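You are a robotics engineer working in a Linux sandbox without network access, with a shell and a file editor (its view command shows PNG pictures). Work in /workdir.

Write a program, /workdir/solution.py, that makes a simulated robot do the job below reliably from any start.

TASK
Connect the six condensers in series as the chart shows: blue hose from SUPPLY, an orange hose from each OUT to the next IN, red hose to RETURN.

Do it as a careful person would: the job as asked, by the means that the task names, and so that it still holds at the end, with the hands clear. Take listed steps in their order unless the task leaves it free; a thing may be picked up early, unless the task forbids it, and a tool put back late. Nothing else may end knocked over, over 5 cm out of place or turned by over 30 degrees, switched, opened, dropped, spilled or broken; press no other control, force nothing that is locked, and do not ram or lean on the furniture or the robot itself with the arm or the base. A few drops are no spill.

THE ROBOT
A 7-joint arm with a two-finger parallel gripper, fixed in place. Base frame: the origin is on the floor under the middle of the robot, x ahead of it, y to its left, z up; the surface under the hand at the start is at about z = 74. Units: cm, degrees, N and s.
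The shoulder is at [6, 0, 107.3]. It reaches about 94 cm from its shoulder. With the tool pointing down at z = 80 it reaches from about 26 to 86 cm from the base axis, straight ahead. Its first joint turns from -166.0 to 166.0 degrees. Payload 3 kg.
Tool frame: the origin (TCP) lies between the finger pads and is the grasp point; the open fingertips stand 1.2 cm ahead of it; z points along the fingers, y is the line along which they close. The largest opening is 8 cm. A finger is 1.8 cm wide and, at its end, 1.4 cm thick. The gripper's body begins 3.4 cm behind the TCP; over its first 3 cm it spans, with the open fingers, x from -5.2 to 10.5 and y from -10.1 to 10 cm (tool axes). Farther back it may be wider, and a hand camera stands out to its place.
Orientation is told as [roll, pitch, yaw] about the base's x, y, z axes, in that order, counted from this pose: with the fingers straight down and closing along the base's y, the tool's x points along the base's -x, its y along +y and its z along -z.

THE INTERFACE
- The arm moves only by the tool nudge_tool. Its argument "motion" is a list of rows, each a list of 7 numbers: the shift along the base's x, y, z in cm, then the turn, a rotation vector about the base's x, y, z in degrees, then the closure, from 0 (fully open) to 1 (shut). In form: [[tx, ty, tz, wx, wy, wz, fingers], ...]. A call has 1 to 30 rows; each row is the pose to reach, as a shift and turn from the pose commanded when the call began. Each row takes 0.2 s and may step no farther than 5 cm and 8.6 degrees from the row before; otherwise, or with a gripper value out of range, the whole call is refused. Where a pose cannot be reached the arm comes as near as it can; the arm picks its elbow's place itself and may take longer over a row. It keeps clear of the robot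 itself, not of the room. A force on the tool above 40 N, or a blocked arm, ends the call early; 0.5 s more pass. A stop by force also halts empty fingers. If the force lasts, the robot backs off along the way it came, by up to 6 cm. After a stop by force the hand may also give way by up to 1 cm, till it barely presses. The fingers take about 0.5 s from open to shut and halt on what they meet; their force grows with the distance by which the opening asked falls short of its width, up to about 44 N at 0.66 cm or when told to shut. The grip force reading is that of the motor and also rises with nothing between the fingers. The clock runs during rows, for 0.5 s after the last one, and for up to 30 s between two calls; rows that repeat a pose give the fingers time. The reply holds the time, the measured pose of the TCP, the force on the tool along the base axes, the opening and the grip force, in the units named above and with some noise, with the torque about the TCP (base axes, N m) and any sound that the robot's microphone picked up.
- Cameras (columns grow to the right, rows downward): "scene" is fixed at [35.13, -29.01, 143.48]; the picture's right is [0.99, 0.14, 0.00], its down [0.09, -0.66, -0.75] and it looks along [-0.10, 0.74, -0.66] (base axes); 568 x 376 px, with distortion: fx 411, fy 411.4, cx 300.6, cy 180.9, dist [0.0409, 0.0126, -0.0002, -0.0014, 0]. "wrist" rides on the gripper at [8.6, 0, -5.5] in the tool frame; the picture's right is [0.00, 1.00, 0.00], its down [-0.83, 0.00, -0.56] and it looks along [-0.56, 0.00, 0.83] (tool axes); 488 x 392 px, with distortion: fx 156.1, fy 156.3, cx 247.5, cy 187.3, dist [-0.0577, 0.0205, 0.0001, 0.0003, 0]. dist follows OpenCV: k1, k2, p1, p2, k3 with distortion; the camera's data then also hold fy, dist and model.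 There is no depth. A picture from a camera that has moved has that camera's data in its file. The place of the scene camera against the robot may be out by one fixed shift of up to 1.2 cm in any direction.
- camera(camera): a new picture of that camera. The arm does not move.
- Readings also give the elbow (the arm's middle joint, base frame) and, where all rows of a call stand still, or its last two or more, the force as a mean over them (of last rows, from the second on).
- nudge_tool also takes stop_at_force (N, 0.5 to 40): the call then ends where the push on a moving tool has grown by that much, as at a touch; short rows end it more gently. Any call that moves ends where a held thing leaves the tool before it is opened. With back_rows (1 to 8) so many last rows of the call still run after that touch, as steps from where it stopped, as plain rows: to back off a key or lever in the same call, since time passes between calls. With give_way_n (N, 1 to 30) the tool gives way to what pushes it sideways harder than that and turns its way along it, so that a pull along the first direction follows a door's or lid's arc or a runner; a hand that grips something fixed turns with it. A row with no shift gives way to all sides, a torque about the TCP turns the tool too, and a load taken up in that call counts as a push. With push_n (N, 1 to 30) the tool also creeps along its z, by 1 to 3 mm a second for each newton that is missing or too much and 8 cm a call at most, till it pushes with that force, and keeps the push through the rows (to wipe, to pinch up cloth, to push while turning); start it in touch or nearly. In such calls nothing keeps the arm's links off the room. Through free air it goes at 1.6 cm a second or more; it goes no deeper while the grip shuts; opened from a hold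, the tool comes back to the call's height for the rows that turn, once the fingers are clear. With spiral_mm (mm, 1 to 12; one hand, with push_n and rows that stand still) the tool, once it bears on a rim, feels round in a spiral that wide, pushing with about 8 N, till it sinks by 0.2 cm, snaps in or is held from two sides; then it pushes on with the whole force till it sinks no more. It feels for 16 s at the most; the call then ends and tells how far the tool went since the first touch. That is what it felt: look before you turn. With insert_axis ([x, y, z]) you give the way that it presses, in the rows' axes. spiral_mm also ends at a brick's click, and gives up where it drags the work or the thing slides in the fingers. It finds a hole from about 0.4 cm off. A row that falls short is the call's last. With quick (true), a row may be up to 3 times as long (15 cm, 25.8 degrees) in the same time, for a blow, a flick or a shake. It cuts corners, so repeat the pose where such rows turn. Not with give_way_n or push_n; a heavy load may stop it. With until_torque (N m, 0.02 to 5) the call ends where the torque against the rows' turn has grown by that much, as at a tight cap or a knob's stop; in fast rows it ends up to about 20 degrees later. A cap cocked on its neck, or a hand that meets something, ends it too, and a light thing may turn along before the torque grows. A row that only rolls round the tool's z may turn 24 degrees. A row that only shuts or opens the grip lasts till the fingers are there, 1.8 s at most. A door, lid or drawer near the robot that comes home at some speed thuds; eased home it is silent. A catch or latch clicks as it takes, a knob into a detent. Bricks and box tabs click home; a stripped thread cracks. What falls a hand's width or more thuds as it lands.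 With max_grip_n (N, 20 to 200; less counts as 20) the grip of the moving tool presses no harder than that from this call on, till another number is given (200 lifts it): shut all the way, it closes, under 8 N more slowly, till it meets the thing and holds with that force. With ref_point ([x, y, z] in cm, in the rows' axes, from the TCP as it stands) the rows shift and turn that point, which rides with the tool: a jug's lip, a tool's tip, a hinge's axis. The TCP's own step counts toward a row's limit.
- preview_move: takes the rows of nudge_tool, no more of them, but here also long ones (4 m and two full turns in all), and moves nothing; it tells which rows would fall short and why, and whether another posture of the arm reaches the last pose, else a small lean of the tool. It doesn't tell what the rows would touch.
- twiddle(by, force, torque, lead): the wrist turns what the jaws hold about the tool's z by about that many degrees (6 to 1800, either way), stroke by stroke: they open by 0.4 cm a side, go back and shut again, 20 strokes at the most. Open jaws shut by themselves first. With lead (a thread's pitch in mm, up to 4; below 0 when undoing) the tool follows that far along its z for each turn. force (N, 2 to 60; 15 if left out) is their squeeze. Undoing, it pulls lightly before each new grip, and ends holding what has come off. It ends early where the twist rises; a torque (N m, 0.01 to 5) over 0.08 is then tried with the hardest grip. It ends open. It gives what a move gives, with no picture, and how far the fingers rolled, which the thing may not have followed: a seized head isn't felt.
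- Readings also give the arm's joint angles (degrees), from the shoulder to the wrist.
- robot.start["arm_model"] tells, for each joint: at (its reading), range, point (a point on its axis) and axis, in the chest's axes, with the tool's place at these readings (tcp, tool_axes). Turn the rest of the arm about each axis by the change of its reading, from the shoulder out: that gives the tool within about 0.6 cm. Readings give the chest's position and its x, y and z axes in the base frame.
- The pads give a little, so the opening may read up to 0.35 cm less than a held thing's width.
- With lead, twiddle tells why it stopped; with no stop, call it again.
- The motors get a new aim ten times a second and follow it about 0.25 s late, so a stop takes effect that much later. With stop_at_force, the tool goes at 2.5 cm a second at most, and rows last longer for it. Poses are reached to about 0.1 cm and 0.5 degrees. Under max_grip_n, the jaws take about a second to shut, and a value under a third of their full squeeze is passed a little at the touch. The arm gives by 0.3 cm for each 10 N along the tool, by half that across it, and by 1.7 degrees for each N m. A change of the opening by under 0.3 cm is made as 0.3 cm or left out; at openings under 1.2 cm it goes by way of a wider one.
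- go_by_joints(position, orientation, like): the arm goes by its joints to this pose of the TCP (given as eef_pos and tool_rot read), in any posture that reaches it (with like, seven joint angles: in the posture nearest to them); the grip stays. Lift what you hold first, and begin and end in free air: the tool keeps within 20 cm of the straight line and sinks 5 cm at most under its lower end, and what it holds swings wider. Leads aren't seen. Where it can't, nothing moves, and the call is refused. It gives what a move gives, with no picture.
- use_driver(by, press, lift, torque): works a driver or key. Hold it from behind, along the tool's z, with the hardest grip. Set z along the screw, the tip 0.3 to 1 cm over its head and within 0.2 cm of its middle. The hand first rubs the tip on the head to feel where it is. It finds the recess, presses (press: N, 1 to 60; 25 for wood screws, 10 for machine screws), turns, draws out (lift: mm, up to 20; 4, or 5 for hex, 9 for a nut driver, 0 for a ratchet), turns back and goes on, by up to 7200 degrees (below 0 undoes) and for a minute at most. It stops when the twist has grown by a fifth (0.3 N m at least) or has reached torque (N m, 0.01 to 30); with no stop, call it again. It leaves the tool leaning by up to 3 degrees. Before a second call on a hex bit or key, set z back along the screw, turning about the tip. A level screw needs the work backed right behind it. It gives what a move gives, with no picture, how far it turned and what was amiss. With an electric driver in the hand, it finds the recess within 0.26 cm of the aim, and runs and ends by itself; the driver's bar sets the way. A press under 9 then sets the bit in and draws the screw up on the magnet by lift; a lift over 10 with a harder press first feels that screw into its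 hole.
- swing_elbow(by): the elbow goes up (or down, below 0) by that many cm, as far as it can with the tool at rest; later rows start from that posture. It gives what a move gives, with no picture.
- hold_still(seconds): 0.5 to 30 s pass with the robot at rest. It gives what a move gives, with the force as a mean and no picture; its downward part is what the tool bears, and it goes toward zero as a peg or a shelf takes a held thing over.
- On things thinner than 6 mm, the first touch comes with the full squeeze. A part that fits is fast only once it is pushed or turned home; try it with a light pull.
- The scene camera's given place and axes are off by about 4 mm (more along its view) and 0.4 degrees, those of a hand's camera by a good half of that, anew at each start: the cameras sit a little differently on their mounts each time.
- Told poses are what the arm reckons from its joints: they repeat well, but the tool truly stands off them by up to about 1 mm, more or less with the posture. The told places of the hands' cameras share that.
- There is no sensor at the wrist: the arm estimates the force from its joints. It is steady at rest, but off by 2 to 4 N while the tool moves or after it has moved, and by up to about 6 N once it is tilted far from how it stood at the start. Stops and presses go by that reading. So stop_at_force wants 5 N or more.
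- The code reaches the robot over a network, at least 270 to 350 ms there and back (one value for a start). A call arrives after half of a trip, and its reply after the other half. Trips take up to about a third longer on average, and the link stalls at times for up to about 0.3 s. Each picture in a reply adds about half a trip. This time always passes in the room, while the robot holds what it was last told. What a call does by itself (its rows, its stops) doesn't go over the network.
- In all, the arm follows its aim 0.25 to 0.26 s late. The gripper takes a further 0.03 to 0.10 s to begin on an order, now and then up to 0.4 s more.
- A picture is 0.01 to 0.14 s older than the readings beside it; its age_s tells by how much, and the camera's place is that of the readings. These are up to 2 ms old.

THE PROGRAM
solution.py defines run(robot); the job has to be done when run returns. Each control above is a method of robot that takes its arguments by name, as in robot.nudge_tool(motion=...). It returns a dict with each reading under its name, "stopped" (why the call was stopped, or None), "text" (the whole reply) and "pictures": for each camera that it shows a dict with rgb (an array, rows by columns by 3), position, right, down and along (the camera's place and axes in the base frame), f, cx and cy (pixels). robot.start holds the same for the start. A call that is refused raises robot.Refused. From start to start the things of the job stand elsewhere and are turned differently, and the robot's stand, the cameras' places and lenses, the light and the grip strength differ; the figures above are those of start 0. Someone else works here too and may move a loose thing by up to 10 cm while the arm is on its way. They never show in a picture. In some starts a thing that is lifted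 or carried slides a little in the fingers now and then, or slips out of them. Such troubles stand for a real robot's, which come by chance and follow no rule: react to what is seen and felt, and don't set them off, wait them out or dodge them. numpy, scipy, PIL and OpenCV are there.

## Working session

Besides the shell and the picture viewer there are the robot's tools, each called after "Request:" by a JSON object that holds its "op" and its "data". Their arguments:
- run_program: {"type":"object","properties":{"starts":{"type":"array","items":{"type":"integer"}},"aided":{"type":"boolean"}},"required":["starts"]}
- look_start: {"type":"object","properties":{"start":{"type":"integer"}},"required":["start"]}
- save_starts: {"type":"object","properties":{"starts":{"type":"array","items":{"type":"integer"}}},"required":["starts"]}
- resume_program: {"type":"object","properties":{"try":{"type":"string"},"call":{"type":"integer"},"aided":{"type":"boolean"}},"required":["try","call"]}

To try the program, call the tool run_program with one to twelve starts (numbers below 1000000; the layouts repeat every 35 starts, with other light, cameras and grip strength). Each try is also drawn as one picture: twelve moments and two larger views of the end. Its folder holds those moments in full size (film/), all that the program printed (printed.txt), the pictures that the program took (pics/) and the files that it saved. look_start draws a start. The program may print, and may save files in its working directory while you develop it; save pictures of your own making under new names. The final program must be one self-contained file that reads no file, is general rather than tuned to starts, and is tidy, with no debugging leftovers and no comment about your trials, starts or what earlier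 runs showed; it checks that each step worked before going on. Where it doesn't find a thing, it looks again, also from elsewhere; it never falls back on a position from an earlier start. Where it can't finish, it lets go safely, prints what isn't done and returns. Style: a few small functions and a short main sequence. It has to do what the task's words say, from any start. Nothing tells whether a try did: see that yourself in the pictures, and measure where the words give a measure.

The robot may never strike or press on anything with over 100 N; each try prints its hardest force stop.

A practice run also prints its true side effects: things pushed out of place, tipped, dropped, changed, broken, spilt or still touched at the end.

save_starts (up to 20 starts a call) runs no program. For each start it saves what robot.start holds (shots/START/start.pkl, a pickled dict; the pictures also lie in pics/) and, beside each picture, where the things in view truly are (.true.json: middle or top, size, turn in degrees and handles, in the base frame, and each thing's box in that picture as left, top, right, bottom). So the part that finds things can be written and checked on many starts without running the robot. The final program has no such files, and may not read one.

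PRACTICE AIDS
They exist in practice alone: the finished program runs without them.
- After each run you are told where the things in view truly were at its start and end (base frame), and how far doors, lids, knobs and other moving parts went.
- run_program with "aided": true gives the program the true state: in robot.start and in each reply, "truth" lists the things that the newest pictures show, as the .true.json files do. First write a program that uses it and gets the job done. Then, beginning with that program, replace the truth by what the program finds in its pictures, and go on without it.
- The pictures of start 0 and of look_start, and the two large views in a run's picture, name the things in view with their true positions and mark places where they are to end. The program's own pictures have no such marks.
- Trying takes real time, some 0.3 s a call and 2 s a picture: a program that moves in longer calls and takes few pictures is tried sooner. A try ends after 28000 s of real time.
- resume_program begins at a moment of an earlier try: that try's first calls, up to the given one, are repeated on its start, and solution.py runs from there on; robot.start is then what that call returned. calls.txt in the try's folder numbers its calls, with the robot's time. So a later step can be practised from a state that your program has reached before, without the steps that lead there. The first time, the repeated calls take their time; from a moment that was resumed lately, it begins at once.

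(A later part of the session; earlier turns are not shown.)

View /workdir/v/a.png

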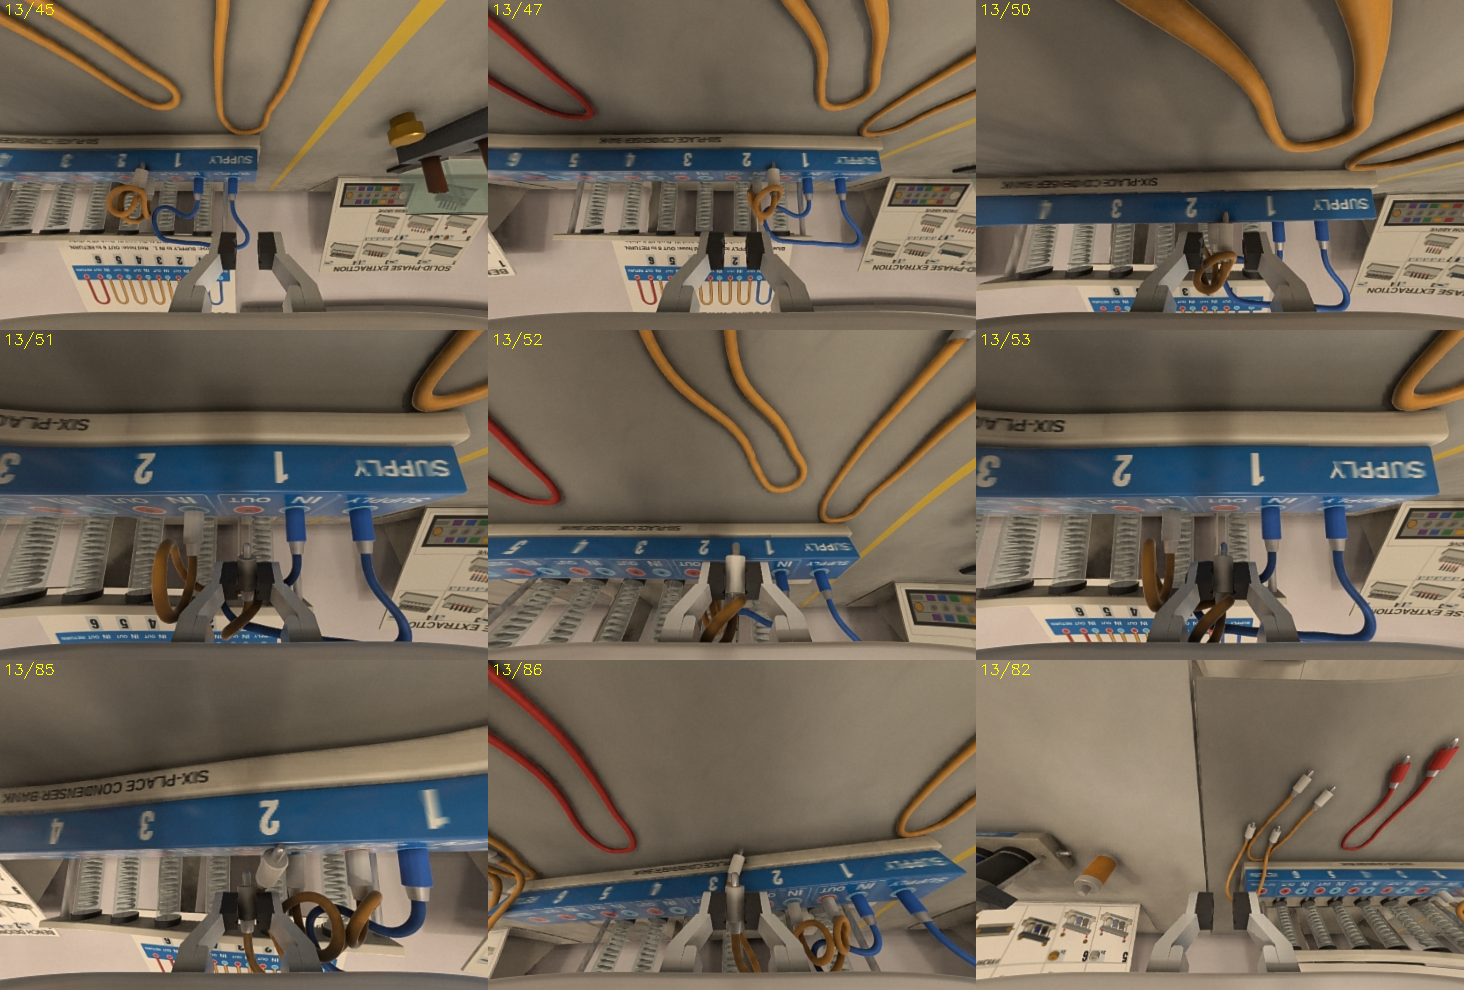

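```bash
cd /workdir && wc -l src/*.py && cat src/a_core.py src/b_arm.py
```

```text
  229 src/a_core.py
  166 src/b_arm.py
  270 src/c_see.py
  149 src/d_plan.py
  500 src/e_act.py
   30 src/z_debug.py
 1344 total
"""Connect six condensers in series: blue hose, five orange hoses, red hose."""
from collections import namedtuple
from contextlib import suppress
from itertools import combinations, product

import cv2
import numpy as np
from scipy.optimize import least_squares
from scipy.spatial import cKDTree
from scipy.spatial.transform import Rotation

UP = np.array([0.0, 0.0, 1.0])
TOOL_DOWN = np.diag([-1.0, 1.0, -1.0])
TABLE = 74.0
PORT_HEIGHT = 4.8
PORTS = np.array([0] + [4.7 + 7 * k + d for k in range(6) for d in (0, 3.2)] + [47.6])
PORT_NAMES = ["SUPPLY", *(f"{side} {k}" for k in range(1, 7) for side in ("IN", "OUT")), "RETURN"]
HOSE_LENGTH, STEP = 29.6, 0.78
LYING = 0.65 - PORT_HEIGHT
MANIFOLD = np.array([[-3, -3.1, -PORT_HEIGHT], [50.7, 2, 0]])
# Boxes that the hand keeps out of: manifold, table, base plate, condenser rack, chart, the neighbours' things.
SOLIDS = np.array([MANIFOLD, [[-99, -99, -99], [99, 99, -PORT_HEIGHT]], [[-3.5, -3.6, -9], [51.2, 12, -2.9]],
                   [[-3, 6, -9], [51, 14, 9.8]], [[-9, 16, -9], [60, 40, 35]],
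                   [[-99, -24, -9], [-13.5, 0, -0.6]], [[-99, -30, -9], [-21, 40, 6]], [[73, -12, -9], [99, 40, 12]]])
POSTS = np.array([[[-0.6, -0.3, 0], [48.2, 0.3, 2.5]]])
TILTS = [44, 48, 51, 54, 38, 32]
# Ways to come at a coupling under its own coil: turn about the vertical, tilts, hold behind its middle, forward slope.
STYLES = [(0, [62], 0.75, 0), (33, [56], 0.9, 0), (0, [48, 54], 0.65, 0.3), (-25, [62], 0.7, 0), (30, [48, 54], 0.5, 0), (20, [64], 0.6, 0.2)]
# Places at which to feel for a port, around the expected one.
POKES = np.array([(0, 0), (0, -0.3), (0, 0.3), (0.15, 0), (0, 0.6), (0, -0.6), (0, 0.9), (0, 1.2), (0, -0.9), (-0.3, 0)])
# What a pixel shows: a hose colour, white, anything but the hand, anything but the hand or an orange hose.
ORANGE, RED, BLUE, WHITE, CLEAR, UNCOVERED = range(6)
HUES = {ORANGE: (61, 17), RED: (4, 22), BLUE: (-124, 18)}

# Points on a coupling: distance from the sleeve's middle toward the tip, radius, degrees from the camera's side.
FACES = np.array([(s, 0.65, a) for s in (-0.75, 0, 0.75) for a in (-42, 0, 42)] + [(-1.55, 0.42, 0), (-2.3, 0.3, 0), (-2.8, 0, 0)])
SIDES = np.array([(s, r, a) for s, r in ((-0.8, 0.65), (-0.3, 0.65), (0.3, 0.65), (0.8, 0.65), (-1.55, 0.42), (1.6, 0.22), (-2.3, 0.3))
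                  for a in (-90, 90)])
RIMS = np.array([(s, 0.65, a) for s in (1.1, -1.1) for a in (-50, 50)] + [(-1.9, 0.3, 0)])
SLEEVE = np.array([(s, 0.62, a) for a in (-35, 0, 35) for s in np.linspace(-0.8, 0.8, 5)])
CUE_WEIGHTS = np.r_[[1] * 9, 2, 2, 1.5, [1] * 8, [0.5] * 6, [1.5] * 5]
# Its exact outline: flanks (distance, offset across), steps (the same, outer and inner radius), the round tip.
FLANKS = np.array([(s, side * r) for side in (-1, 1) for s, r in (
    (-1.7, 0.41), (-1.37, 0.46), (-0.8, 0.605), (-0.4, 0.605), (0.3, 0.605), (0.6, 0.605), (0.9, 0.605), (1.35, 0.27), (1.65, 0.27))])
STEPS = np.array([(s, side * x, outer, inner) for side in (-1, 1) for s, outer, inner, offsets in (
    (1.07, 0.605, 0.27, (0.08, 0.4, 0.5)), (-1.07, 0.605, 0.5, (0.11, 0.33, 0.54)), (-1.93, 0.37, 0.3, (0.07, 0.2))) for x in offsets])
TIP = np.array([(np.sin(a), np.cos(a)) for a in np.radians([-45, -15, 15, 45])])

Coupling = namedtuple("Coupling", "colour centre axis score")
Hose = namedtuple("Hose", "colour ends line")
Grasp = namedtuple("Grasp", "cost point frame way opening on_table")


def unit(v):
    v = np.asarray(v, float)
    return v / np.maximum(np.linalg.norm(v, axis=-1, keepdims=True), 1e-9)


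def ramp(x, zero, one):
    return np.clip((x - zero) / (one - zero), 0, 1)


def turn(axis, degrees):
    return Rotation.from_rotvec(unit(axis) * degrees, degrees=True).as_matrix()


def angle(a, b):
    return np.degrees(np.arccos(np.clip(np.sum(unit(a) * unit(b), -1), -1, 1)))


class Bench:
    """The manifold's frame: x along the ports from SUPPLY, y toward the condensers, z up from their faces."""

    def __init__(self, origin, yaw):
        self.origin, self.yaw, self.axes = np.array(origin, float), yaw, turn(UP, yaw)

    def to_base(self, points):
        return np.asarray(points) @ self.axes.T + self.origin

    def from_base(self, points):
        return (np.asarray(points) - self.origin) @ self.axes


class View:
    """A picture with its camera; `mount` corrects the told place, `bench` sets the frame."""

    def __init__(self, picture, bench=None, mount=np.zeros(6)):
        self.picture = picture
        self.rgb = cv2.GaussianBlur(picture["rgb"].astype(np.float32), (0, 0), 0.5)
        self.log = np.log(picture["rgb"].astype(np.float32) + 10)
        tint = self.log[:300] - self.log[:300].mean(2, keepdims=True)
        self.log -= np.median(tint.reshape(-1, 3), 0)
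        self.place(bench, mount)
        r, g, b = cv2.split(cv2.GaussianBlur(self.log, (0, 0), 0.5))
        hue, strength = np.degrees(np.arctan2(g - b, r - g)), np.hypot(g - b, r - g)
        paints = [ramp(strength, 0.2, 0.55) * ramp(abs(hue - mid), span, span - 7) for mid, span in HUES.values()]
        white = ramp(strength, 0.35, 0.15) * ramp(g - np.median(g[:300]), -0.7, -0.1)
        self.paint = np.dstack(paints + [white, np.ones_like(g), 1 - 0.85 * paints[ORANGE]]).astype(np.float32)

    def hide_hand(self, at, frame, gap):
        """Mark the part of the picture that the gripper covers."""
        clear = np.ones(self.log.shape[:2], np.uint8)
        parts = [[(x, y, z) for x in (-3, 2.7) for y in (-10, -5, 0, 5, 10) for z in (-3.4, -4)]]
        for side in (-1, 1):
            parts.append([(x, side * (gap / 2 + y), z) for x in (-1.05, 1.05)
                          for y, z in ((-0.1, 1.3), (1.5, 1.3), (0.3, -3.4), (2.9, -2), (2.9, -3.4))])
        for part in parts:
            cv2.fillConvexPoly(clear, cv2.convexHull(self.pixels(at + np.array(part) @ frame.T).astype(np.int32)), 0)
        self.paint *= clear[..., None]
        return self

    def place(self, bench, mount):
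        told = np.array([self.picture[k] for k in ("right", "down", "along")], float)
        self.axes = Rotation.from_rotvec(mount[3:], degrees=True).as_matrix() @ told
        self.eye = self.picture["position"] + mount[:3] @ told
        if bench is not None:
            self.axes, self.eye = self.axes @ bench.axes, bench.from_base(self.eye)
        return self

    def pixels(self, points):
        p = self.picture
        k1, k2, p1, p2, k3 = p.get("dist", np.zeros(5))
        c = ((points - self.eye) @ self.axes.T).astype(points.dtype)
        depth = np.maximum(c[..., 2], 0.3 * np.hypot(c[..., 0], c[..., 1]) + 1e-6)
        x, y = c[..., 0] / depth, c[..., 1] / depth
        r = x * x + y * y
        gain = 1 + r * (k1 + r * (k2 + r * k3))
        return np.stack([p["f"] * (x * gain + 2 * p1 * x * y + p2 * (r + 2 * x * x)) + p["cx"],
                         p.get("fy", p["f"]) * (y * gain + p1 * (r + 2 * y * y) + 2 * p2 * x * y) + p["cy"]], -1)

    def sample(self, image, points):
        """The image's values where the points show; zero outside the picture."""
        at = self.pixels(points).astype(np.float32).reshape(-1, 2)
        rows = np.pad(at, ((0, 1024 - len(at) % 1024), (0, 0))).reshape(-1, 1024, 2)
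        got = cv2.remap(image, rows, None, cv2.INTER_LINEAR)
        return got.reshape(-1, *image.shape[2:])[:len(at)].reshape(*points.shape[:-1], *image.shape[2:])


def plane(xs, ys, z):
    x, y = np.meshgrid(xs, ys)
    return np.dstack([x, y, np.full(x.shape, float(z))])


def find_manifold(pictures):
    """Rough frame of the blue bar with its seven red ports, or None."""
    cells = np.arange(-100, 100, 0.4)
    top = plane(cells, cells, TABLE + PORT_HEIGHT)
    blue = red = 0
    for view in map(View, pictures):
        r, g, b = cv2.split(view.log)
        bluish = view.sample(np.clip((b - r) / 0.5, 0, 1), top)
        warm = view.sample(r - g, top)
        spots = cv2.GaussianBlur(warm, (0, 0), 1.2) - cv2.GaussianBlur(warm, (0, 0), 4)
        blue, red = np.maximum(blue, bluish), red + np.clip(spots / 0.3, -1, 1) * cv2.blur(bluish, (11, 11))
    x, y = np.meshgrid(*[np.arange(-75, 76) * 0.4] * 2)
    best = (0.0, None)
    for yaw in np.arange(-180, 180, 1.5):
        along, back = turn(UP, yaw).T[:2]
        u, n = x * along[0] + y * along[1], x * back[0] + y * back[1]
        bar = (abs(u) < 26.8) & (abs(n + 0.6) < 2.5)
        rim = (abs(u) < 30) & (abs(n + 0.6) < 7) & ~bar
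        dots = np.hypot(abs(u[..., None] + PORTS[-1] / 2 - PORTS[[2, 4, 6, 8, 10, 12, 13]]).min(-1), n) < 0.6
        score = np.maximum(cv2.filter2D(blue, -1, bar / bar.sum() - rim / rim.sum()), 0)
        score *= cv2.filter2D(red, -1, dots / dots.sum()) * (top @ back > 30) * (np.hypot(*top.T[:2]).T < 95)
        at = np.unravel_index(score.argmax(), score.shape)
        if score[at] > best[0]:
            best = (score[at], Bench(top[at] - PORTS[-1] / 2 * along, yaw))
    note('manifold score', best[0])  # DEBUG
    return best[1] if best[0] > 0.05 else None


def spot_port(view, port, reach):
    """The pixel at which a port's ring shows, sought within `reach` of its expected place, or None."""
    step = 0.05
    ring = np.hypot(*np.meshgrid(*[np.arange(-27, 28) * step] * 2))
    pattern = (ring < 1.06) * (1.0 if port % 2 == 0 and port or port == 13 else 0.6)
    pattern[(ring > 0.92) & (ring < 1.06)], pattern[ring < 0.28] = 1.1, 0
    cells = np.arange(-27 - int(reach / step), 28 + int(reach / step)) * step
    patch = view.sample(view.picture["rgb"][..., 0].astype(np.float32), plane(PORTS[port] + cells, cells, 0))
    match = cv2.matchTemplate(patch, cv2.GaussianBlur(pattern.astype(np.float32), (0, 0), 1.6), cv2.TM_CCOEFF_NORMED)
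    i, j = np.unravel_index(match.argmax(), match.shape)
    if match[i, j] < 0.8 or patch.min() == 0 or not (0 < i < len(match) - 1 and 0 < j < len(match) - 1):
        return None
    peak = [(m[0] - m[2]) / (2 * (m[0] - 2 * m[1] + m[2]) - 1e-9) for m in (match[i, j - 1:j + 2], match[i - 1:i + 2, j])]
    return view.pixels(np.array([PORTS[port] + cells[j + 27] + peak[0] * step, cells[i + 27] + peak[1] * step, 0]))


def sightings(views, reach):
    """The free ports that show near where they are expected, as (view, place, pixel)."""
    spots = [(view, np.array([u, 0, 0]), spot_port(view, port, reach)) for view in views
             for port, u in enumerate(PORTS) if np.linalg.norm([u, 0, 0] - view.eye) < 30]
    return [spot for spot in spots if spot[2] is not None]


def realigned(views, bench):
    """The manifold's frame, moved along if the port rings show that the manifold has shifted."""
    seen = sightings(views, 1.5)
    if len(seen) < 5:
        return bench
    middle = np.mean([place[0] for _, place, _ in seen])

    def misfit(x):
        errors = [view.pixels(place + [x[0], x[1] + x[2] * (place[0] - middle), 0]) - pixel for view, place, pixel in seen]
        return np.r_[np.ravel(errors), 30 * x[2]]

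    fit = least_squares(misfit, np.zeros(3), loss="soft_l1", f_scale=0.5)
    along, back, slope = fit.x
    note('EV shift' if np.hypot(along, back) > 0.25 else 'shift', len(seen), f1([along, back, slope * 57]), f1(np.median(abs(fit.fun))))  # DEBUG
    if np.hypot(along, back) < 0.25 or np.median(abs(fit.fun)) > 0.5:
        return bench
    return Bench(bench.to_base([along, back - slope * middle, 0]), bench.yaw + np.degrees(slope))


def calibrate(views, bench):
    """Fit the manifold's frame and the wrist camera's true mount to the port rings in all views."""
    x = np.r_[bench.origin, bench.yaw, np.zeros(6)]
    for reach in (1.5, 0.6, 0.3):
        seen = sightings([view.place(Bench(x[:3], x[3]), x[4:]) for view in views], reach)
        if len(seen) < 2 * len(views):
            return None

        def misfit(x):
            for view in views:
                view.place(Bench(x[:3], x[3]), x[4:])
            return np.concatenate([view.pixels(place) - pixel for view, place, pixel in seen] + [1.2 * x[4:]])

        x = least_squares(misfit, x, loss="soft_l1", f_scale=0.5).x
    note('calib', len(seen), x.round(3).tolist(), 'rms', np.sqrt(np.mean(misfit(x)[:-6] ** 2)).round(3))  # DEBUG
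    return Bench(x[:3], x[3]), x[4:]


def hand_frame(pitch, yaw=0.0):
    """Tool axes in the bench frame, camera on the robot's side; pitch > 0 points the fingers away from the robot."""
    return turn(UP, yaw) @ turn([1, 0, 0], pitch) @ np.array([[0.0, -1, 0], [-1, 0, 0], [0, 0, -1]])


def between(start, stops, step, swivel):
    """Poses from the start through the stops (points or (point, frame) pairs), at most these cm and degrees apart."""
    path = [start]
    for stop in stops:
        (p0, r0), (p1, r1) = path[-1], stop if isinstance(stop, tuple) else (stop, path[-1][1])
        spin = Rotation.from_matrix(r1 @ r0.T).as_rotvec()
        count = int(max(np.linalg.norm(p1 - p0) / step, np.degrees(np.linalg.norm(spin)) / swivel)) + 1
        path += [(p0 + (p1 - p0) * s, Rotation.from_rotvec(spin * s).as_matrix() @ r0) for s in np.arange(1, count + 1) / count]
    return path[1:]


class Joints:
    """The arm's kinematics in the base frame; `swing` is how far the elbow stands out to the left of straight up."""

    def __init__(self, start):
        model, chest = start["arm_model"], np.array(start["chest position"])
        self.axes, self.points, self.zero = np.array(model["axis"]), model["point"] + chest, np.array(model["at"])
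        self.tcp, self.tool, self.limits = model["tcp"] + chest, np.transpose(model["tool_axes"]), np.transpose(model["range"])

    def pose(self, angles):
        """The tool's place and axes, and the swing."""
        spin, shift, points = np.eye(3), np.zeros(3), []
        for axis, point, by in zip(self.axes, self.points, np.radians(angles - self.zero)):
            points.append(spin @ point + shift)
            spin = spin @ cv2.Rodrigues(axis * by)[0]
            shift = points[-1] - spin @ point
        (x, y, z), upper = unit(points[5] - points[1]), points[3] - points[1]
        swing = np.arctan2(upper @ [-y, x, 0], upper @ [-x * z, -y * z, 1 - z * z])
        return spin @ self.tcp + shift, spin @ self.tool, np.degrees(swing)

    def solve(self, point, frame, swing):
        """The joint angles for a pose."""
        def miss(angles):
            at, axes, out = self.pose(angles)
            return np.r_[at - point, 30 * cv2.Rodrigues(axes @ frame.T)[0][:, 0], 0.2 * (out - swing)]

        bearing, heading = np.degrees(np.arctan2([point[1], -frame[1, 1]], [point[0] - self.points[0, 0], -frame[0, 1]]))
        side = swing / 60
        guess = [bearing + 70 * side, 55 * abs(side), -75 * side, 125, 60 * side, 70, bearing - heading - 90 - 42 * side]
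        return np.clip(least_squares(miss, guess, method="lm", max_nfev=120).x, *self.limits)


class Arm:
    """The robot, driven in the bench frame."""

    def __init__(self, robot):
        self.robot, self.bench, self.mount, self.reply = robot, Bench([0, 0, 0], 0), np.zeros(6), robot.start
        self.opening, self.held, self.aim, self.clicks, self.pops = robot.start["finger_gap"], None, None, 0, 0
        self.joints = Joints(robot.start)

    @property
    def swing(self):
        """Where the elbow belongs: well out to one side, so that the wrist can tilt far enough over all the ports."""
        x, y, _ = self.bench.to_base([24, -14, 0])
        return 63 if y < 0.52 * x else -63

    @property
    def at(self):
        return self.bench.from_base(self.reply["eef_pos"])

    @property
    def frame(self):
        return self.bench.axes.T @ Rotation.from_euler("xyz", self.reply["tool_rot"], degrees=True).as_matrix() @ TOOL_DOWN

    @property
    def gap(self):
        return self.reply["finger_gap"]

    def rows(self, start, poses):
        grip = float(np.clip(1 - self.opening / 8, 0, 1))
        return [[*map(float, self.bench.axes @ (p - start[0])),
                 *map(float, self.bench.axes @ Rotation.from_matrix(r @ start[1].T).as_rotvec(degrees=True)), grip] for p, r in poses]

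    def go(self, *stops, opening=None, step=3.5, rest=0, **options):
        """Move through stops, each a point or a (point, frame) pair; True if the hand got there."""
        self.opening = self.opening if opening is None else opening
        path, self.aim = [self.aim or (self.at, self.frame)], None
        path += between(path[0], stops or [self.at], step, 7.5)
        path += path[-1:] * rest
        for first in range(0, len(path) - 1, 30):
            poses = path[first + 1:first + 31]
            self.reply = self.robot.nudge_tool(motion=self.rows(path[first], poses), **options)
            self.listen(self.reply)
            trace(self, poses[-1])  # DEBUG
            if self.reply["stopped"] or np.linalg.norm(self.at - poses[-1][0]) > 1.5 or angle(self.frame.T, poses[-1][1].T).max() > 6:
                return False
        return True

    def press(self, point, frame):
        """Aim slowly at a pose that something may be in the way of; False if the push became too hard."""
        free = self.go((point, frame), step=0.13, rest=2)
        self.aim = (point, frame) if free else None
        return free

    def grip(self):
        """Shut the fingers gently, and squeeze only if what they meet is as wide as a coupling; True if it is."""
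        self.go(opening=0, max_grip_n=20)
        if 0.9 < self.gap < 1.45:
            self.go(max_grip_n=200)
        return 0.9 < self.gap < 1.35

    def listen(self, reply):
        """Count the clicks of couplings that go home and the pops of those that come out."""
        self.clicks += str(reply.get("heard")).count("snap")
        self.pops += str(reply.get("heard")).count("pop")

    def reaches(self, point, frame):
        reply = self.robot.preview_move(motion=self.rows((self.at, self.frame), [(point, frame)]))
        note('short', reply['text'][:190]) if "would fall short" in reply else None  # DEBUG
        return "would fall short" not in reply or "another posture of the arm reaches" in reply["text"]

    def set_elbow(self, point, frame, swing):
        """Go to a pose nearby by the joints, with the elbow swung out this far."""
        place, axes = self.bench.to_base(point), self.bench.axes @ frame
        turned = Rotation.from_matrix(axes @ TOOL_DOWN).as_euler("xyz", degrees=True)
        with suppress(self.robot.Refused):
            self.reply = self.robot.go_by_joints(position=place.tolist(), orientation=turned.tolist(),
                                                 like=self.joints.solve(place, axes, swing).tolist())
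            self.listen(self.reply)
        note('EV J%d>%d' % (swing, self.joints.pose(self.reply["joint angles"])[2]))  # DEBUG
        trace(self, (point, frame))  # DEBUG

    def cross(self, *stops, **options):
        """Move through free air in legs, and put the elbow back whenever it has strayed; False if something was in the way."""
        for pose in between((self.at, self.frame), stops, 22, 60):
            arrived = self.go(pose, **options)
            if self.reply["stopped"]:
                return False
            off = self.joints.pose(self.reply["joint angles"])[2] - self.swing
            if not arrived or abs(off) > 22:
                for rest in np.linspace(off, 0, int(abs(off) / 35) + 2)[1:]:
                    self.set_elbow(*pose, self.swing + rest)
        return True

    def travel(self, point, frame, **options):
        """Go to a pose by way of the free air in front of the manifold; True if the hand got there."""
        point = np.array(point, float)
        lane = [np.array([p[0], min(p[1], -13), max(p[2], 12)]) for p in (self.at, point)]
        if np.linalg.norm(point - self.at) > 12 or angle(frame[:, 2], self.frame[:, 2]) > 40:
            self.cross(lane[0], (lane[1], frame), **options)
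        return self.go((point, frame), **options)

    def look(self, hide_hand=True):
        shot = self.robot.camera(camera="wrist")
        self.listen(shot)
        keep(self, shot)  # DEBUG
        view = View(shot["pictures"]["wrist"], self.bench, self.mount)
        return view.hide_hand(self.at, self.frame, self.gap) if hide_hand else view

    def look_from(self, point, frame):
        self.cross((np.array(point, float), frame), rest=1)
        return self.look()

    def tour(self, stations):
        """Views from these poses; the bench frame follows the manifold if they show that it has shifted."""
        self.travel(*stations[0], opening=1.3)
        views = [self.look_from(*station) for station in stations]
        self.bench = realigned(views, self.bench)
        return [view.place(self.bench, self.mount) for view in views]
```

```bash
cd /workdir && cat src/c_see.py
```

```text
def directions(count):
    """Unit vectors spread evenly over the sphere."""
    k = np.arange(count) + 0.5
    z, spin = 1 - 2 * k / count, k * np.pi * (3 - 5 ** 0.5)
    return np.c_[np.sqrt(1 - z * z) * np.cos(spin), np.sqrt(1 - z * z) * np.sin(spin), z]


def behind_manifold(points, eye):
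    """Whether the manifold's body hides the points from the eye."""
    ends = (MANIFOLD[:, None] + [[[0.1]], [[-0.1]]] - eye) / (points.reshape(-1, 3) - eye + 1e-9)
    enter, leave = ends.min(0).max(1), ends.max(0).min(1)
    return ((enter < leave) & (enter < 1) & (leave > 0)).reshape(points.shape[:-1])


def hose_likeness(views, colour, points):
    """0..1: how well the points show the hose's colour in all views that see them."""
    total = seen = 0
    for view in views:
        paint = view.sample(view.paint[..., [colour, CLEAR if colour == ORANGE else UNCOVERED]], points)
        weight = paint[..., 1] * ~behind_manifold(points, view.eye)
        total, seen = total + weight * np.log(0.08 + 0.92 * paint[..., 0]), seen + weight
    return np.exp((total + np.log(0.1) * np.maximum(2 - seen, 0)) / np.maximum(seen, 2))


def coupling_score(views, colour, centres, axes, blur):
    """0..1: how well couplings at these poses match the views, by their colours and outlines."""
    total = seen = 0
    for view in views:
        sight = unit(view.eye - centres)
        facing = np.sum(sight * axes, 1, keepdims=True)
        across = unit(np.cross(axes, sight))
        toward, upward = np.cross(across, axes), np.cross(sight, across)

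        def at(rows, flip=1):
            s, r, a = rows[:, 0], rows[:, 1], np.radians(rows[:, 2])
            return (centres[:, None] + s[:, None] * axes[:, None] + (r * np.sin(a))[:, None] * across[:, None]
                    + (r * np.cos(a) * flip)[..., None] * toward[:, None])

        def contrast(points, normal):
            step = view.sample(view.log, points + blur * normal[:, None]) - view.sample(view.log, points - blur * normal[:, None])
            return np.tanh(np.linalg.norm(step, axis=-1) / 0.7)

        paint = view.sample(view.paint, at(FACES))
        sleeve = paint[:, :9, WHITE if colour == ORANGE else colour]
        side, rim = contrast(at(SIDES), across), contrast(at(RIMS, np.where(facing * RIMS[:, 0] > 0, -1, 1)), upward)
        cues = np.c_[sleeve, 1 - paint[:, 9, :3].sum(1).clip(0, 1), paint[:, 10:, colour], side, rim]
        rough = view.sample(view.log, at(SLEEVE)).reshape(-1, 3, 5, 3).std(2).mean((1, 2))
        match = np.log(0.05 + 0.95 * cues) @ CUE_WEIGHTS / CUE_WEIGHTS.sum() - 0.5 / blur * np.clip(rough - 0.03, 0, 0.2)
        weight = paint[..., CLEAR if colour == ORANGE else UNCOVERED].min(1) * ~behind_manifold(centres, view.eye)
        weight *= (1.05 - facing[:, 0] ** 2) * np.minimum(20 / np.linalg.norm(view.eye - centres, axis=1), 2) ** 2
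        total, seen = total + weight * match, seen + weight
    return np.exp((total + np.log(0.1) * 0.1) / (seen + 0.1))


def outline_score(views, centres, axes, blur):
    """How sharp the views' edges are along the outlines of couplings at these poses; `blur` is in pixels."""
    total = seen = 0
    for view in views:
        sight = view.eye - centres
        distance = np.linalg.norm(sight, axis=1)
        across = unit(np.cross(axes, sight))
        toward, upward = np.cross(across, axes), unit(np.cross(sight, across))
        s, x, outer, inner = STEPS.T
        shown = (np.sum(sight * axes, 1, keepdims=True) - s) * s > 0
        front = np.sqrt(outer ** 2 - x ** 2)
        depth = np.where(shown, np.where(abs(x) < inner, np.sqrt(abs(inner ** 2 - x ** 2)), -front), front)
        tip = TIP[:, :1] * across[:, None] + TIP[:, 1:] * upward[:, None]
        plane_axes = np.stack([axes, across], 1)
        points = centres[:, None] + np.concatenate([FLANKS @ plane_axes, STEPS[:, :2] @ plane_axes + depth[..., None] * toward[:, None],
                                                    1.75 * axes[:, None] + 0.27 * tip], 1)
        normals = np.concatenate([across[:, None].repeat(len(FLANKS), 1), upward[:, None].repeat(len(STEPS), 1), tip], 1)
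        normals *= (blur * distance / view.picture["f"])[:, None, None]
        edges = np.linalg.norm(view.sample(view.rgb, points + normals) - view.sample(view.rgb, points - normals), axis=-1)
        middle = centres.mean(0, keepdims=True)
        weight = view.sample(view.paint, middle + [[-1.5], [0], [1.5]] * axes.mean(0))[:, CLEAR].min() * ~behind_manifold(middle, view.eye)[0]
        weight /= distance.mean() ** 2
        total, seen = total + weight * np.log1p(edges / 15).mean(1), seen + weight
    return total / (seen + 1e-9)


def nearest(views, point):
    """The views that show the point, without those from much farther off."""
    ranges = np.array([np.linalg.norm(view.eye - point) + 1000 * (view.sample(view.paint, point[None])[0, CLEAR] == 0) for view in views])
    return [view for view, far in zip(views, ranges) if far <= max(1.7 * ranges.min(), min(np.sort(ranges)[:4][-1], 40))]


def climb(score, guess, freedom, rounds):
    """The best-scoring pose near the guess; each row of `freedom` is a likely change of its centre and axis."""
    random = np.random.default_rng(0)
    mean, cov = np.zeros(len(freedom)), np.eye(len(freedom))
    for k in range(rounds):
        tries = random.multivariate_normal(mean, cov, 200)
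        poses = np.r_[guess.centre, guess.axis] + tries @ freedom
        scores = score(poses[:, :3], unit(poses[:, 3:]), k)
        best = tries[np.argsort(scores)[-24:]]
        mean, cov = best.mean(0), 0.25 * cov + 0.9 * np.cov(best.T)
    return Coupling(guess.colour, guess.centre + mean @ freedom[:, :3], unit(guess.axis + mean @ freedom[:, 3:]), scores.max())


def fit_coupling(views, guess, freedom=np.diag([0.3, 0.3, 0.3, 0.15, 0.15, 0.15])):
    """The pose near the guess that matches a coupling's colours best."""
    views = nearest(views, guess.centre)
    return climb(lambda centres, axes, _: coupling_score(views, guess.colour, centres, axes, 0.15), guess, freedom, 9)


def refine(views, guess, freedom=np.diag([0.15, 0.15, 0.15, 0.1, 0.1, 0.1])):
    """The pose near the guess at which the outline fits best."""
    views = nearest(views, guess.centre)
    best = climb(lambda centres, axes, k: outline_score(views, centres, axes, max(0.8, 2 - 0.4 * k)), guess, freedom, 14)
    return best._replace(score=guess.score)


def hose_cells(views, colour, low, high, likeness):
    """The points of a grid within a box at which the views show a hose of this colour."""
    grid = np.stack(np.meshgrid(*[np.arange(a, b, 0.35, dtype=np.float32) for a, b in zip(low, high)]), -1).reshape(-1, 3)
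    grid = grid[sum(view.sample(view.paint[..., colour].copy(), grid) for view in views) > 1]
    return grid[hose_likeness(views, colour, grid) > likeness]


def find_couplings(views, colour, low, high, known=(), ways=directions(120), plain=True):
    """The couplings within a box that point along one of `ways`, but for the known ones; if `plain`, where a hose plainly ends."""
    ends = hose_cells(views, colour, low, high, 0.4 if plain else 0.25)
    ends, axes = np.repeat(ends, len(ways), 0), np.tile(ways.astype(np.float32), (len(ends), 1))
    for offset, wanted in ((-1.0, True), (0.75, False)) if plain else ():
        keep = (hose_likeness(views, colour, ends + offset * axes) > 0.35) == wanted
        ends, axes = ends[keep], axes[keep]
    centres = ends + 2.2 * axes
    keep = (room_clearance(centres, SOLIDS[:3]) > 0.2) & (hose_likeness(views, WHITE if colour == ORANGE else colour, centres) > 0.35)
    centres, axes = centres[keep], axes[keep]
    score = coupling_score(views, colour, centres, axes, 0.28)
    found = list(known)
    for _ in range(30):
        for end in found:
            score[(np.linalg.norm(centres - end.centre, axis=1) < 1.25) & (axes @ end.axis > 0)] = 0
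        if score.max(initial=0) < 0.18:
            break
        k = score.argmax()
        end = fit_coupling(views, Coupling(colour, centres[k], axes[k], 0))
        note('found', colour, f1(end.centre, 1), f1(end.axis, 1), f1(end.score)) if end.score > 0.42 else None  # DEBUG
        score[np.linalg.norm(centres - centres[k], axis=1) < 0.9] = 0
        if end.score > 0.48:
            found.append(refine(views, end))
    found.sort(key=lambda c: -c.score)
    return [c for k, c in enumerate(found) if c.score < 1 and all(np.linalg.norm(c.centre - o.centre) > 1.15 for o in found[:k])]


def find_strands(views, colour, low, high, known):
    """Stretches of hose within a box and away from the known points, as couplings that lie along them."""
    points, ways = hose_cells(views, colour, low, high, 0.6), directions(120)[60:]
    points = points[cKDTree(np.vstack([known, 999 * UP])).query(points)[0] > 1.6]
    fit = np.mean([hose_likeness(views, colour, points[:, None] + along * ways) for along in np.arange(-2, 2.1, 0.8)], 0)
    strands = []
    for k in np.argsort(-fit.max(1, initial=0)):
        if fit[k].max() > 0.6 and all(np.linalg.norm(points[k] - strand.centre) > 1.5 for strand in strands):
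            strands.append(Coupling(colour, points[k].astype(float), ways[fit[k].argmax()], fit[k].max()))
    return strands[:25]


def follow_hose(views, start, length):
    """Beam search along the hose from a coupling: the likeliest centre lines of this length and their scores."""
    bends = directions(300)[:30]
    lines, ways, scores = (start.centre - 1.9 * start.axis)[None, None], -start.axis[None], np.zeros(1)
    for _ in range(round(length / STEP)):
        side = unit(np.cross(ways, [0.31, 0.12, 0.94]))
        turned = (bends @ np.stack([side, np.cross(ways, side), ways], 1)).reshape(-1, 3)
        parent = np.repeat(np.arange(len(ways)), len(bends))
        points = lines[parent, -1] + STEP * turned
        total = scores[parent] + np.log(hose_likeness(views, start.colour, points)) - 3 * (1 - np.tile(bends[:, 2], len(ways)))
        total -= 3 * (points[:, 2] < -PORT_HEIGHT) + 3 * (np.linalg.norm(lines[parent, :-6] - points[:, None], axis=2) < 0.45).any(1)
        order = np.argsort(-total)
        cells = np.round(np.c_[points / 0.45, turned / 0.6])[order].astype(int) @ 1000 ** np.arange(6)
        keep = order[np.sort(np.unique(cells, return_index=True)[1])[:200]]
        lines, ways, scores = np.concatenate([lines[parent[keep]], points[keep, None]], 1), turned[keep], total[keep]
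    return lines, scores


def meet(one, other):
    """How well two traced halves of a hose meet (0 is perfect, below that worse), and their joint centre line."""
    (a, score_a), (b, score_b) = one, other
    miss = np.linalg.norm(a[:, None, -1] - b[:, -1], axis=2)
    kink = 1 + unit(a[:, -1] - a[:, -2]) @ unit(b[:, -1] - b[:, -2]).T
    fit = score_a[:, None] + score_b - 2 * miss ** 2 - 8 * kink
    m, n = np.unravel_index(fit.argmax(), fit.shape)
    return fit[m, n] * STEP / HOSE_LENGTH, np.vstack([a[m], b[n, ::-1]])


def join_ends(views, ends):
    """Hoses from couplings of one colour: two ends belong together where their halves of the hose meet."""
    halves = [follow_hose(views, end, HOSE_LENGTH / 2) for end in ends]
    pairs = [(*meet(halves[i], halves[j]), i, j) for i, j in combinations(range(len(ends)), 2)]
    hoses, single = [], set(range(len(ends)))
    for fit, line, i, j in sorted(pairs, key=lambda p: -p[0]):
        near = np.linalg.norm(ends[i].centre - ends[j].centre) < 6.5
        if (fit > (-2.5 if near else -1.0) or ends[i].colour != ORANGE) and {i, j} <= single:
            hoses.append(Hose(ends[i].colour, [ends[i], ends[j]], line))
            single -= {i, j}
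            note('pair', f1(ends[i].centre, 1), f1(ends[j].centre, 1), f1(fit))  # DEBUG
    return hoses + [Hose(ends[i].colour, [ends[i]], follow_hose(views, ends[i], HOSE_LENGTH)[0][0]) for i in single]


def free_ends(views, fixed, posts):
    """Couplings that may be the other end of the hose in port `fixed`, likeliest first."""
    first, u = seated(fixed), PORTS[fixed]
    half, ranked = follow_hose(views, first, HOSE_LENGTH / 2), []
    downward, others = np.split(directions(120)[::-1], [40])
    for ways, plain in ((downward, True), (downward, False), (others, True)):
        for end in find_couplings(views, first.colour, [u - 12, -12, -4.7], [u + 13, 6, 7], posts, ways, plain):
            hanging = end.axis[2] < -0.55 and -3.7 < end.centre[2] < 4
            if end.score > (0.5 if hanging else 0.6) and min(np.linalg.norm(end.centre - post.centre) for post in posts) > 1.3:
                fit, _ = meet(half, follow_hose(views, end, HOSE_LENGTH / 2))
                note('candidate', f1(end.centre - [u, 0, 0], 1), f1(end.axis, 1), f1(end.score), f1(fit), hanging or fit > -0.7)  # DEBUG
                if hanging or fit > -0.7:
                    ranked.append((end.score + 0.03 * max(fit, -3), end))
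        if any(end.score > 0.58 for _, end in ranked):
            break
    return [end for _, end in sorted(ranked, key=lambda item: -item[0])]


def look_closer(view, views, target, way):
    """The coupling's pose with a close view added; None if it lay on the open table and is no longer there."""
    slack = np.eye(3) - 0.7 * np.outer(way, way)
    near = fit_coupling([view], target, np.kron(np.diag([0.15, 0.05]), slack))
    seen = refine([view, *views], target)
    note('close', f1(target.centre), f1(target.axis), '->', f1(seen.centre), f1(seen.axis), f1(near.centre), f1(near.score))  # DEBUG
    if near.score < min(target.score - 0.2, 0.6):
        return target if target.centre[1] > -12 else None
    return seen if angle(near.centre - view.eye, seen.centre - view.eye) < 2 else near


def in_hand(views, at, frame, held, trust):
    """The held coupling's pose in the tool frame, as the views show it; `trust` weighs the pose believed so far."""
    for view in views:
        view.eye, view.axes = views[-1].eye, views[-1].axes
    guess, side = held._replace(centre=at + frame @ held.centre, axis=frame @ held.axis), frame[:, 1]
    normal = np.cross(side, guess.axis)

    def score(centres, axes, k):
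        off = centres - guess.centre
        surprise = np.log1p(np.c_[off @ guess.axis / 0.3, off @ normal / 0.25, axes @ normal / 0.1] ** 2).sum(1) + (off @ side / 0.2) ** 2
        return (outline_score(views, centres, axes, max(0.8, 1.4 - 0.3 * k))
                + 0.7 * coupling_score(views, held.colour, centres, axes, 0.15) - trust * surprise)

    tries = np.array(list(product(np.arange(-1.2, 1.21, 0.1), np.arange(-0.6, 1.01, 0.2), np.radians(range(-20, 21, 5)))))
    centres, axes = guess.centre + tries[:, :2] @ [guess.axis, normal], unit(guess.axis + tries[:, 2:] * normal)
    k = score(centres, axes, 0).argmax()
    freedom = np.block([[np.array([0.12 * guess.axis, 0.2 * normal, 0.1 * side]), np.zeros((3, 3))], [np.zeros(3), 0.08 * normal]])
    best = climb(score, guess._replace(centre=centres[k], axis=axes[k]), freedom, 9)
    seen = held._replace(centre=(best.centre - at) @ frame, axis=best.axis @ frame)
    note('in hand', f1(held.centre), f1(held.axis), '->', f1(seen.centre), f1(pitch_of(seen)), len(views) + trust)  # DEBUG
    return seen


def seated(port):
    """The coupling that belongs in a port, as it stands when it has clicked home."""
    return Coupling(BLUE if port < 2 else ORANGE if port < 12 else RED, np.array([PORTS[port], 0, 1.1]), -UP, 1)


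def port_state(views, port):
    """True if a coupling is seen to sit all the way down in the port, False if not, None if the views don't tell."""
    views = nearest(views, seated(port).centre)
    fit = fit_coupling(views, seated(port), np.diag([0.06, 0.06, 0.35, 0.03, 0.03, 0]))
    fit = refine(views, fit, np.diag([0.06, 0.06, 0.15, 0.03, 0.03, 0]))
    off = fit.centre - seated(port).centre
    hole = any(spot_port(view, port, 0.3) is not None for view in views)
    note('seat', port, f1(off), hole, f1(fit.score))  # DEBUG
    if fit.score > (0.58 if hole else 0.45) and np.linalg.norm(off) < 0.3:
        return True
    return False if hole or fit.score > 0.55 and off[2] > 0.45 else None
```

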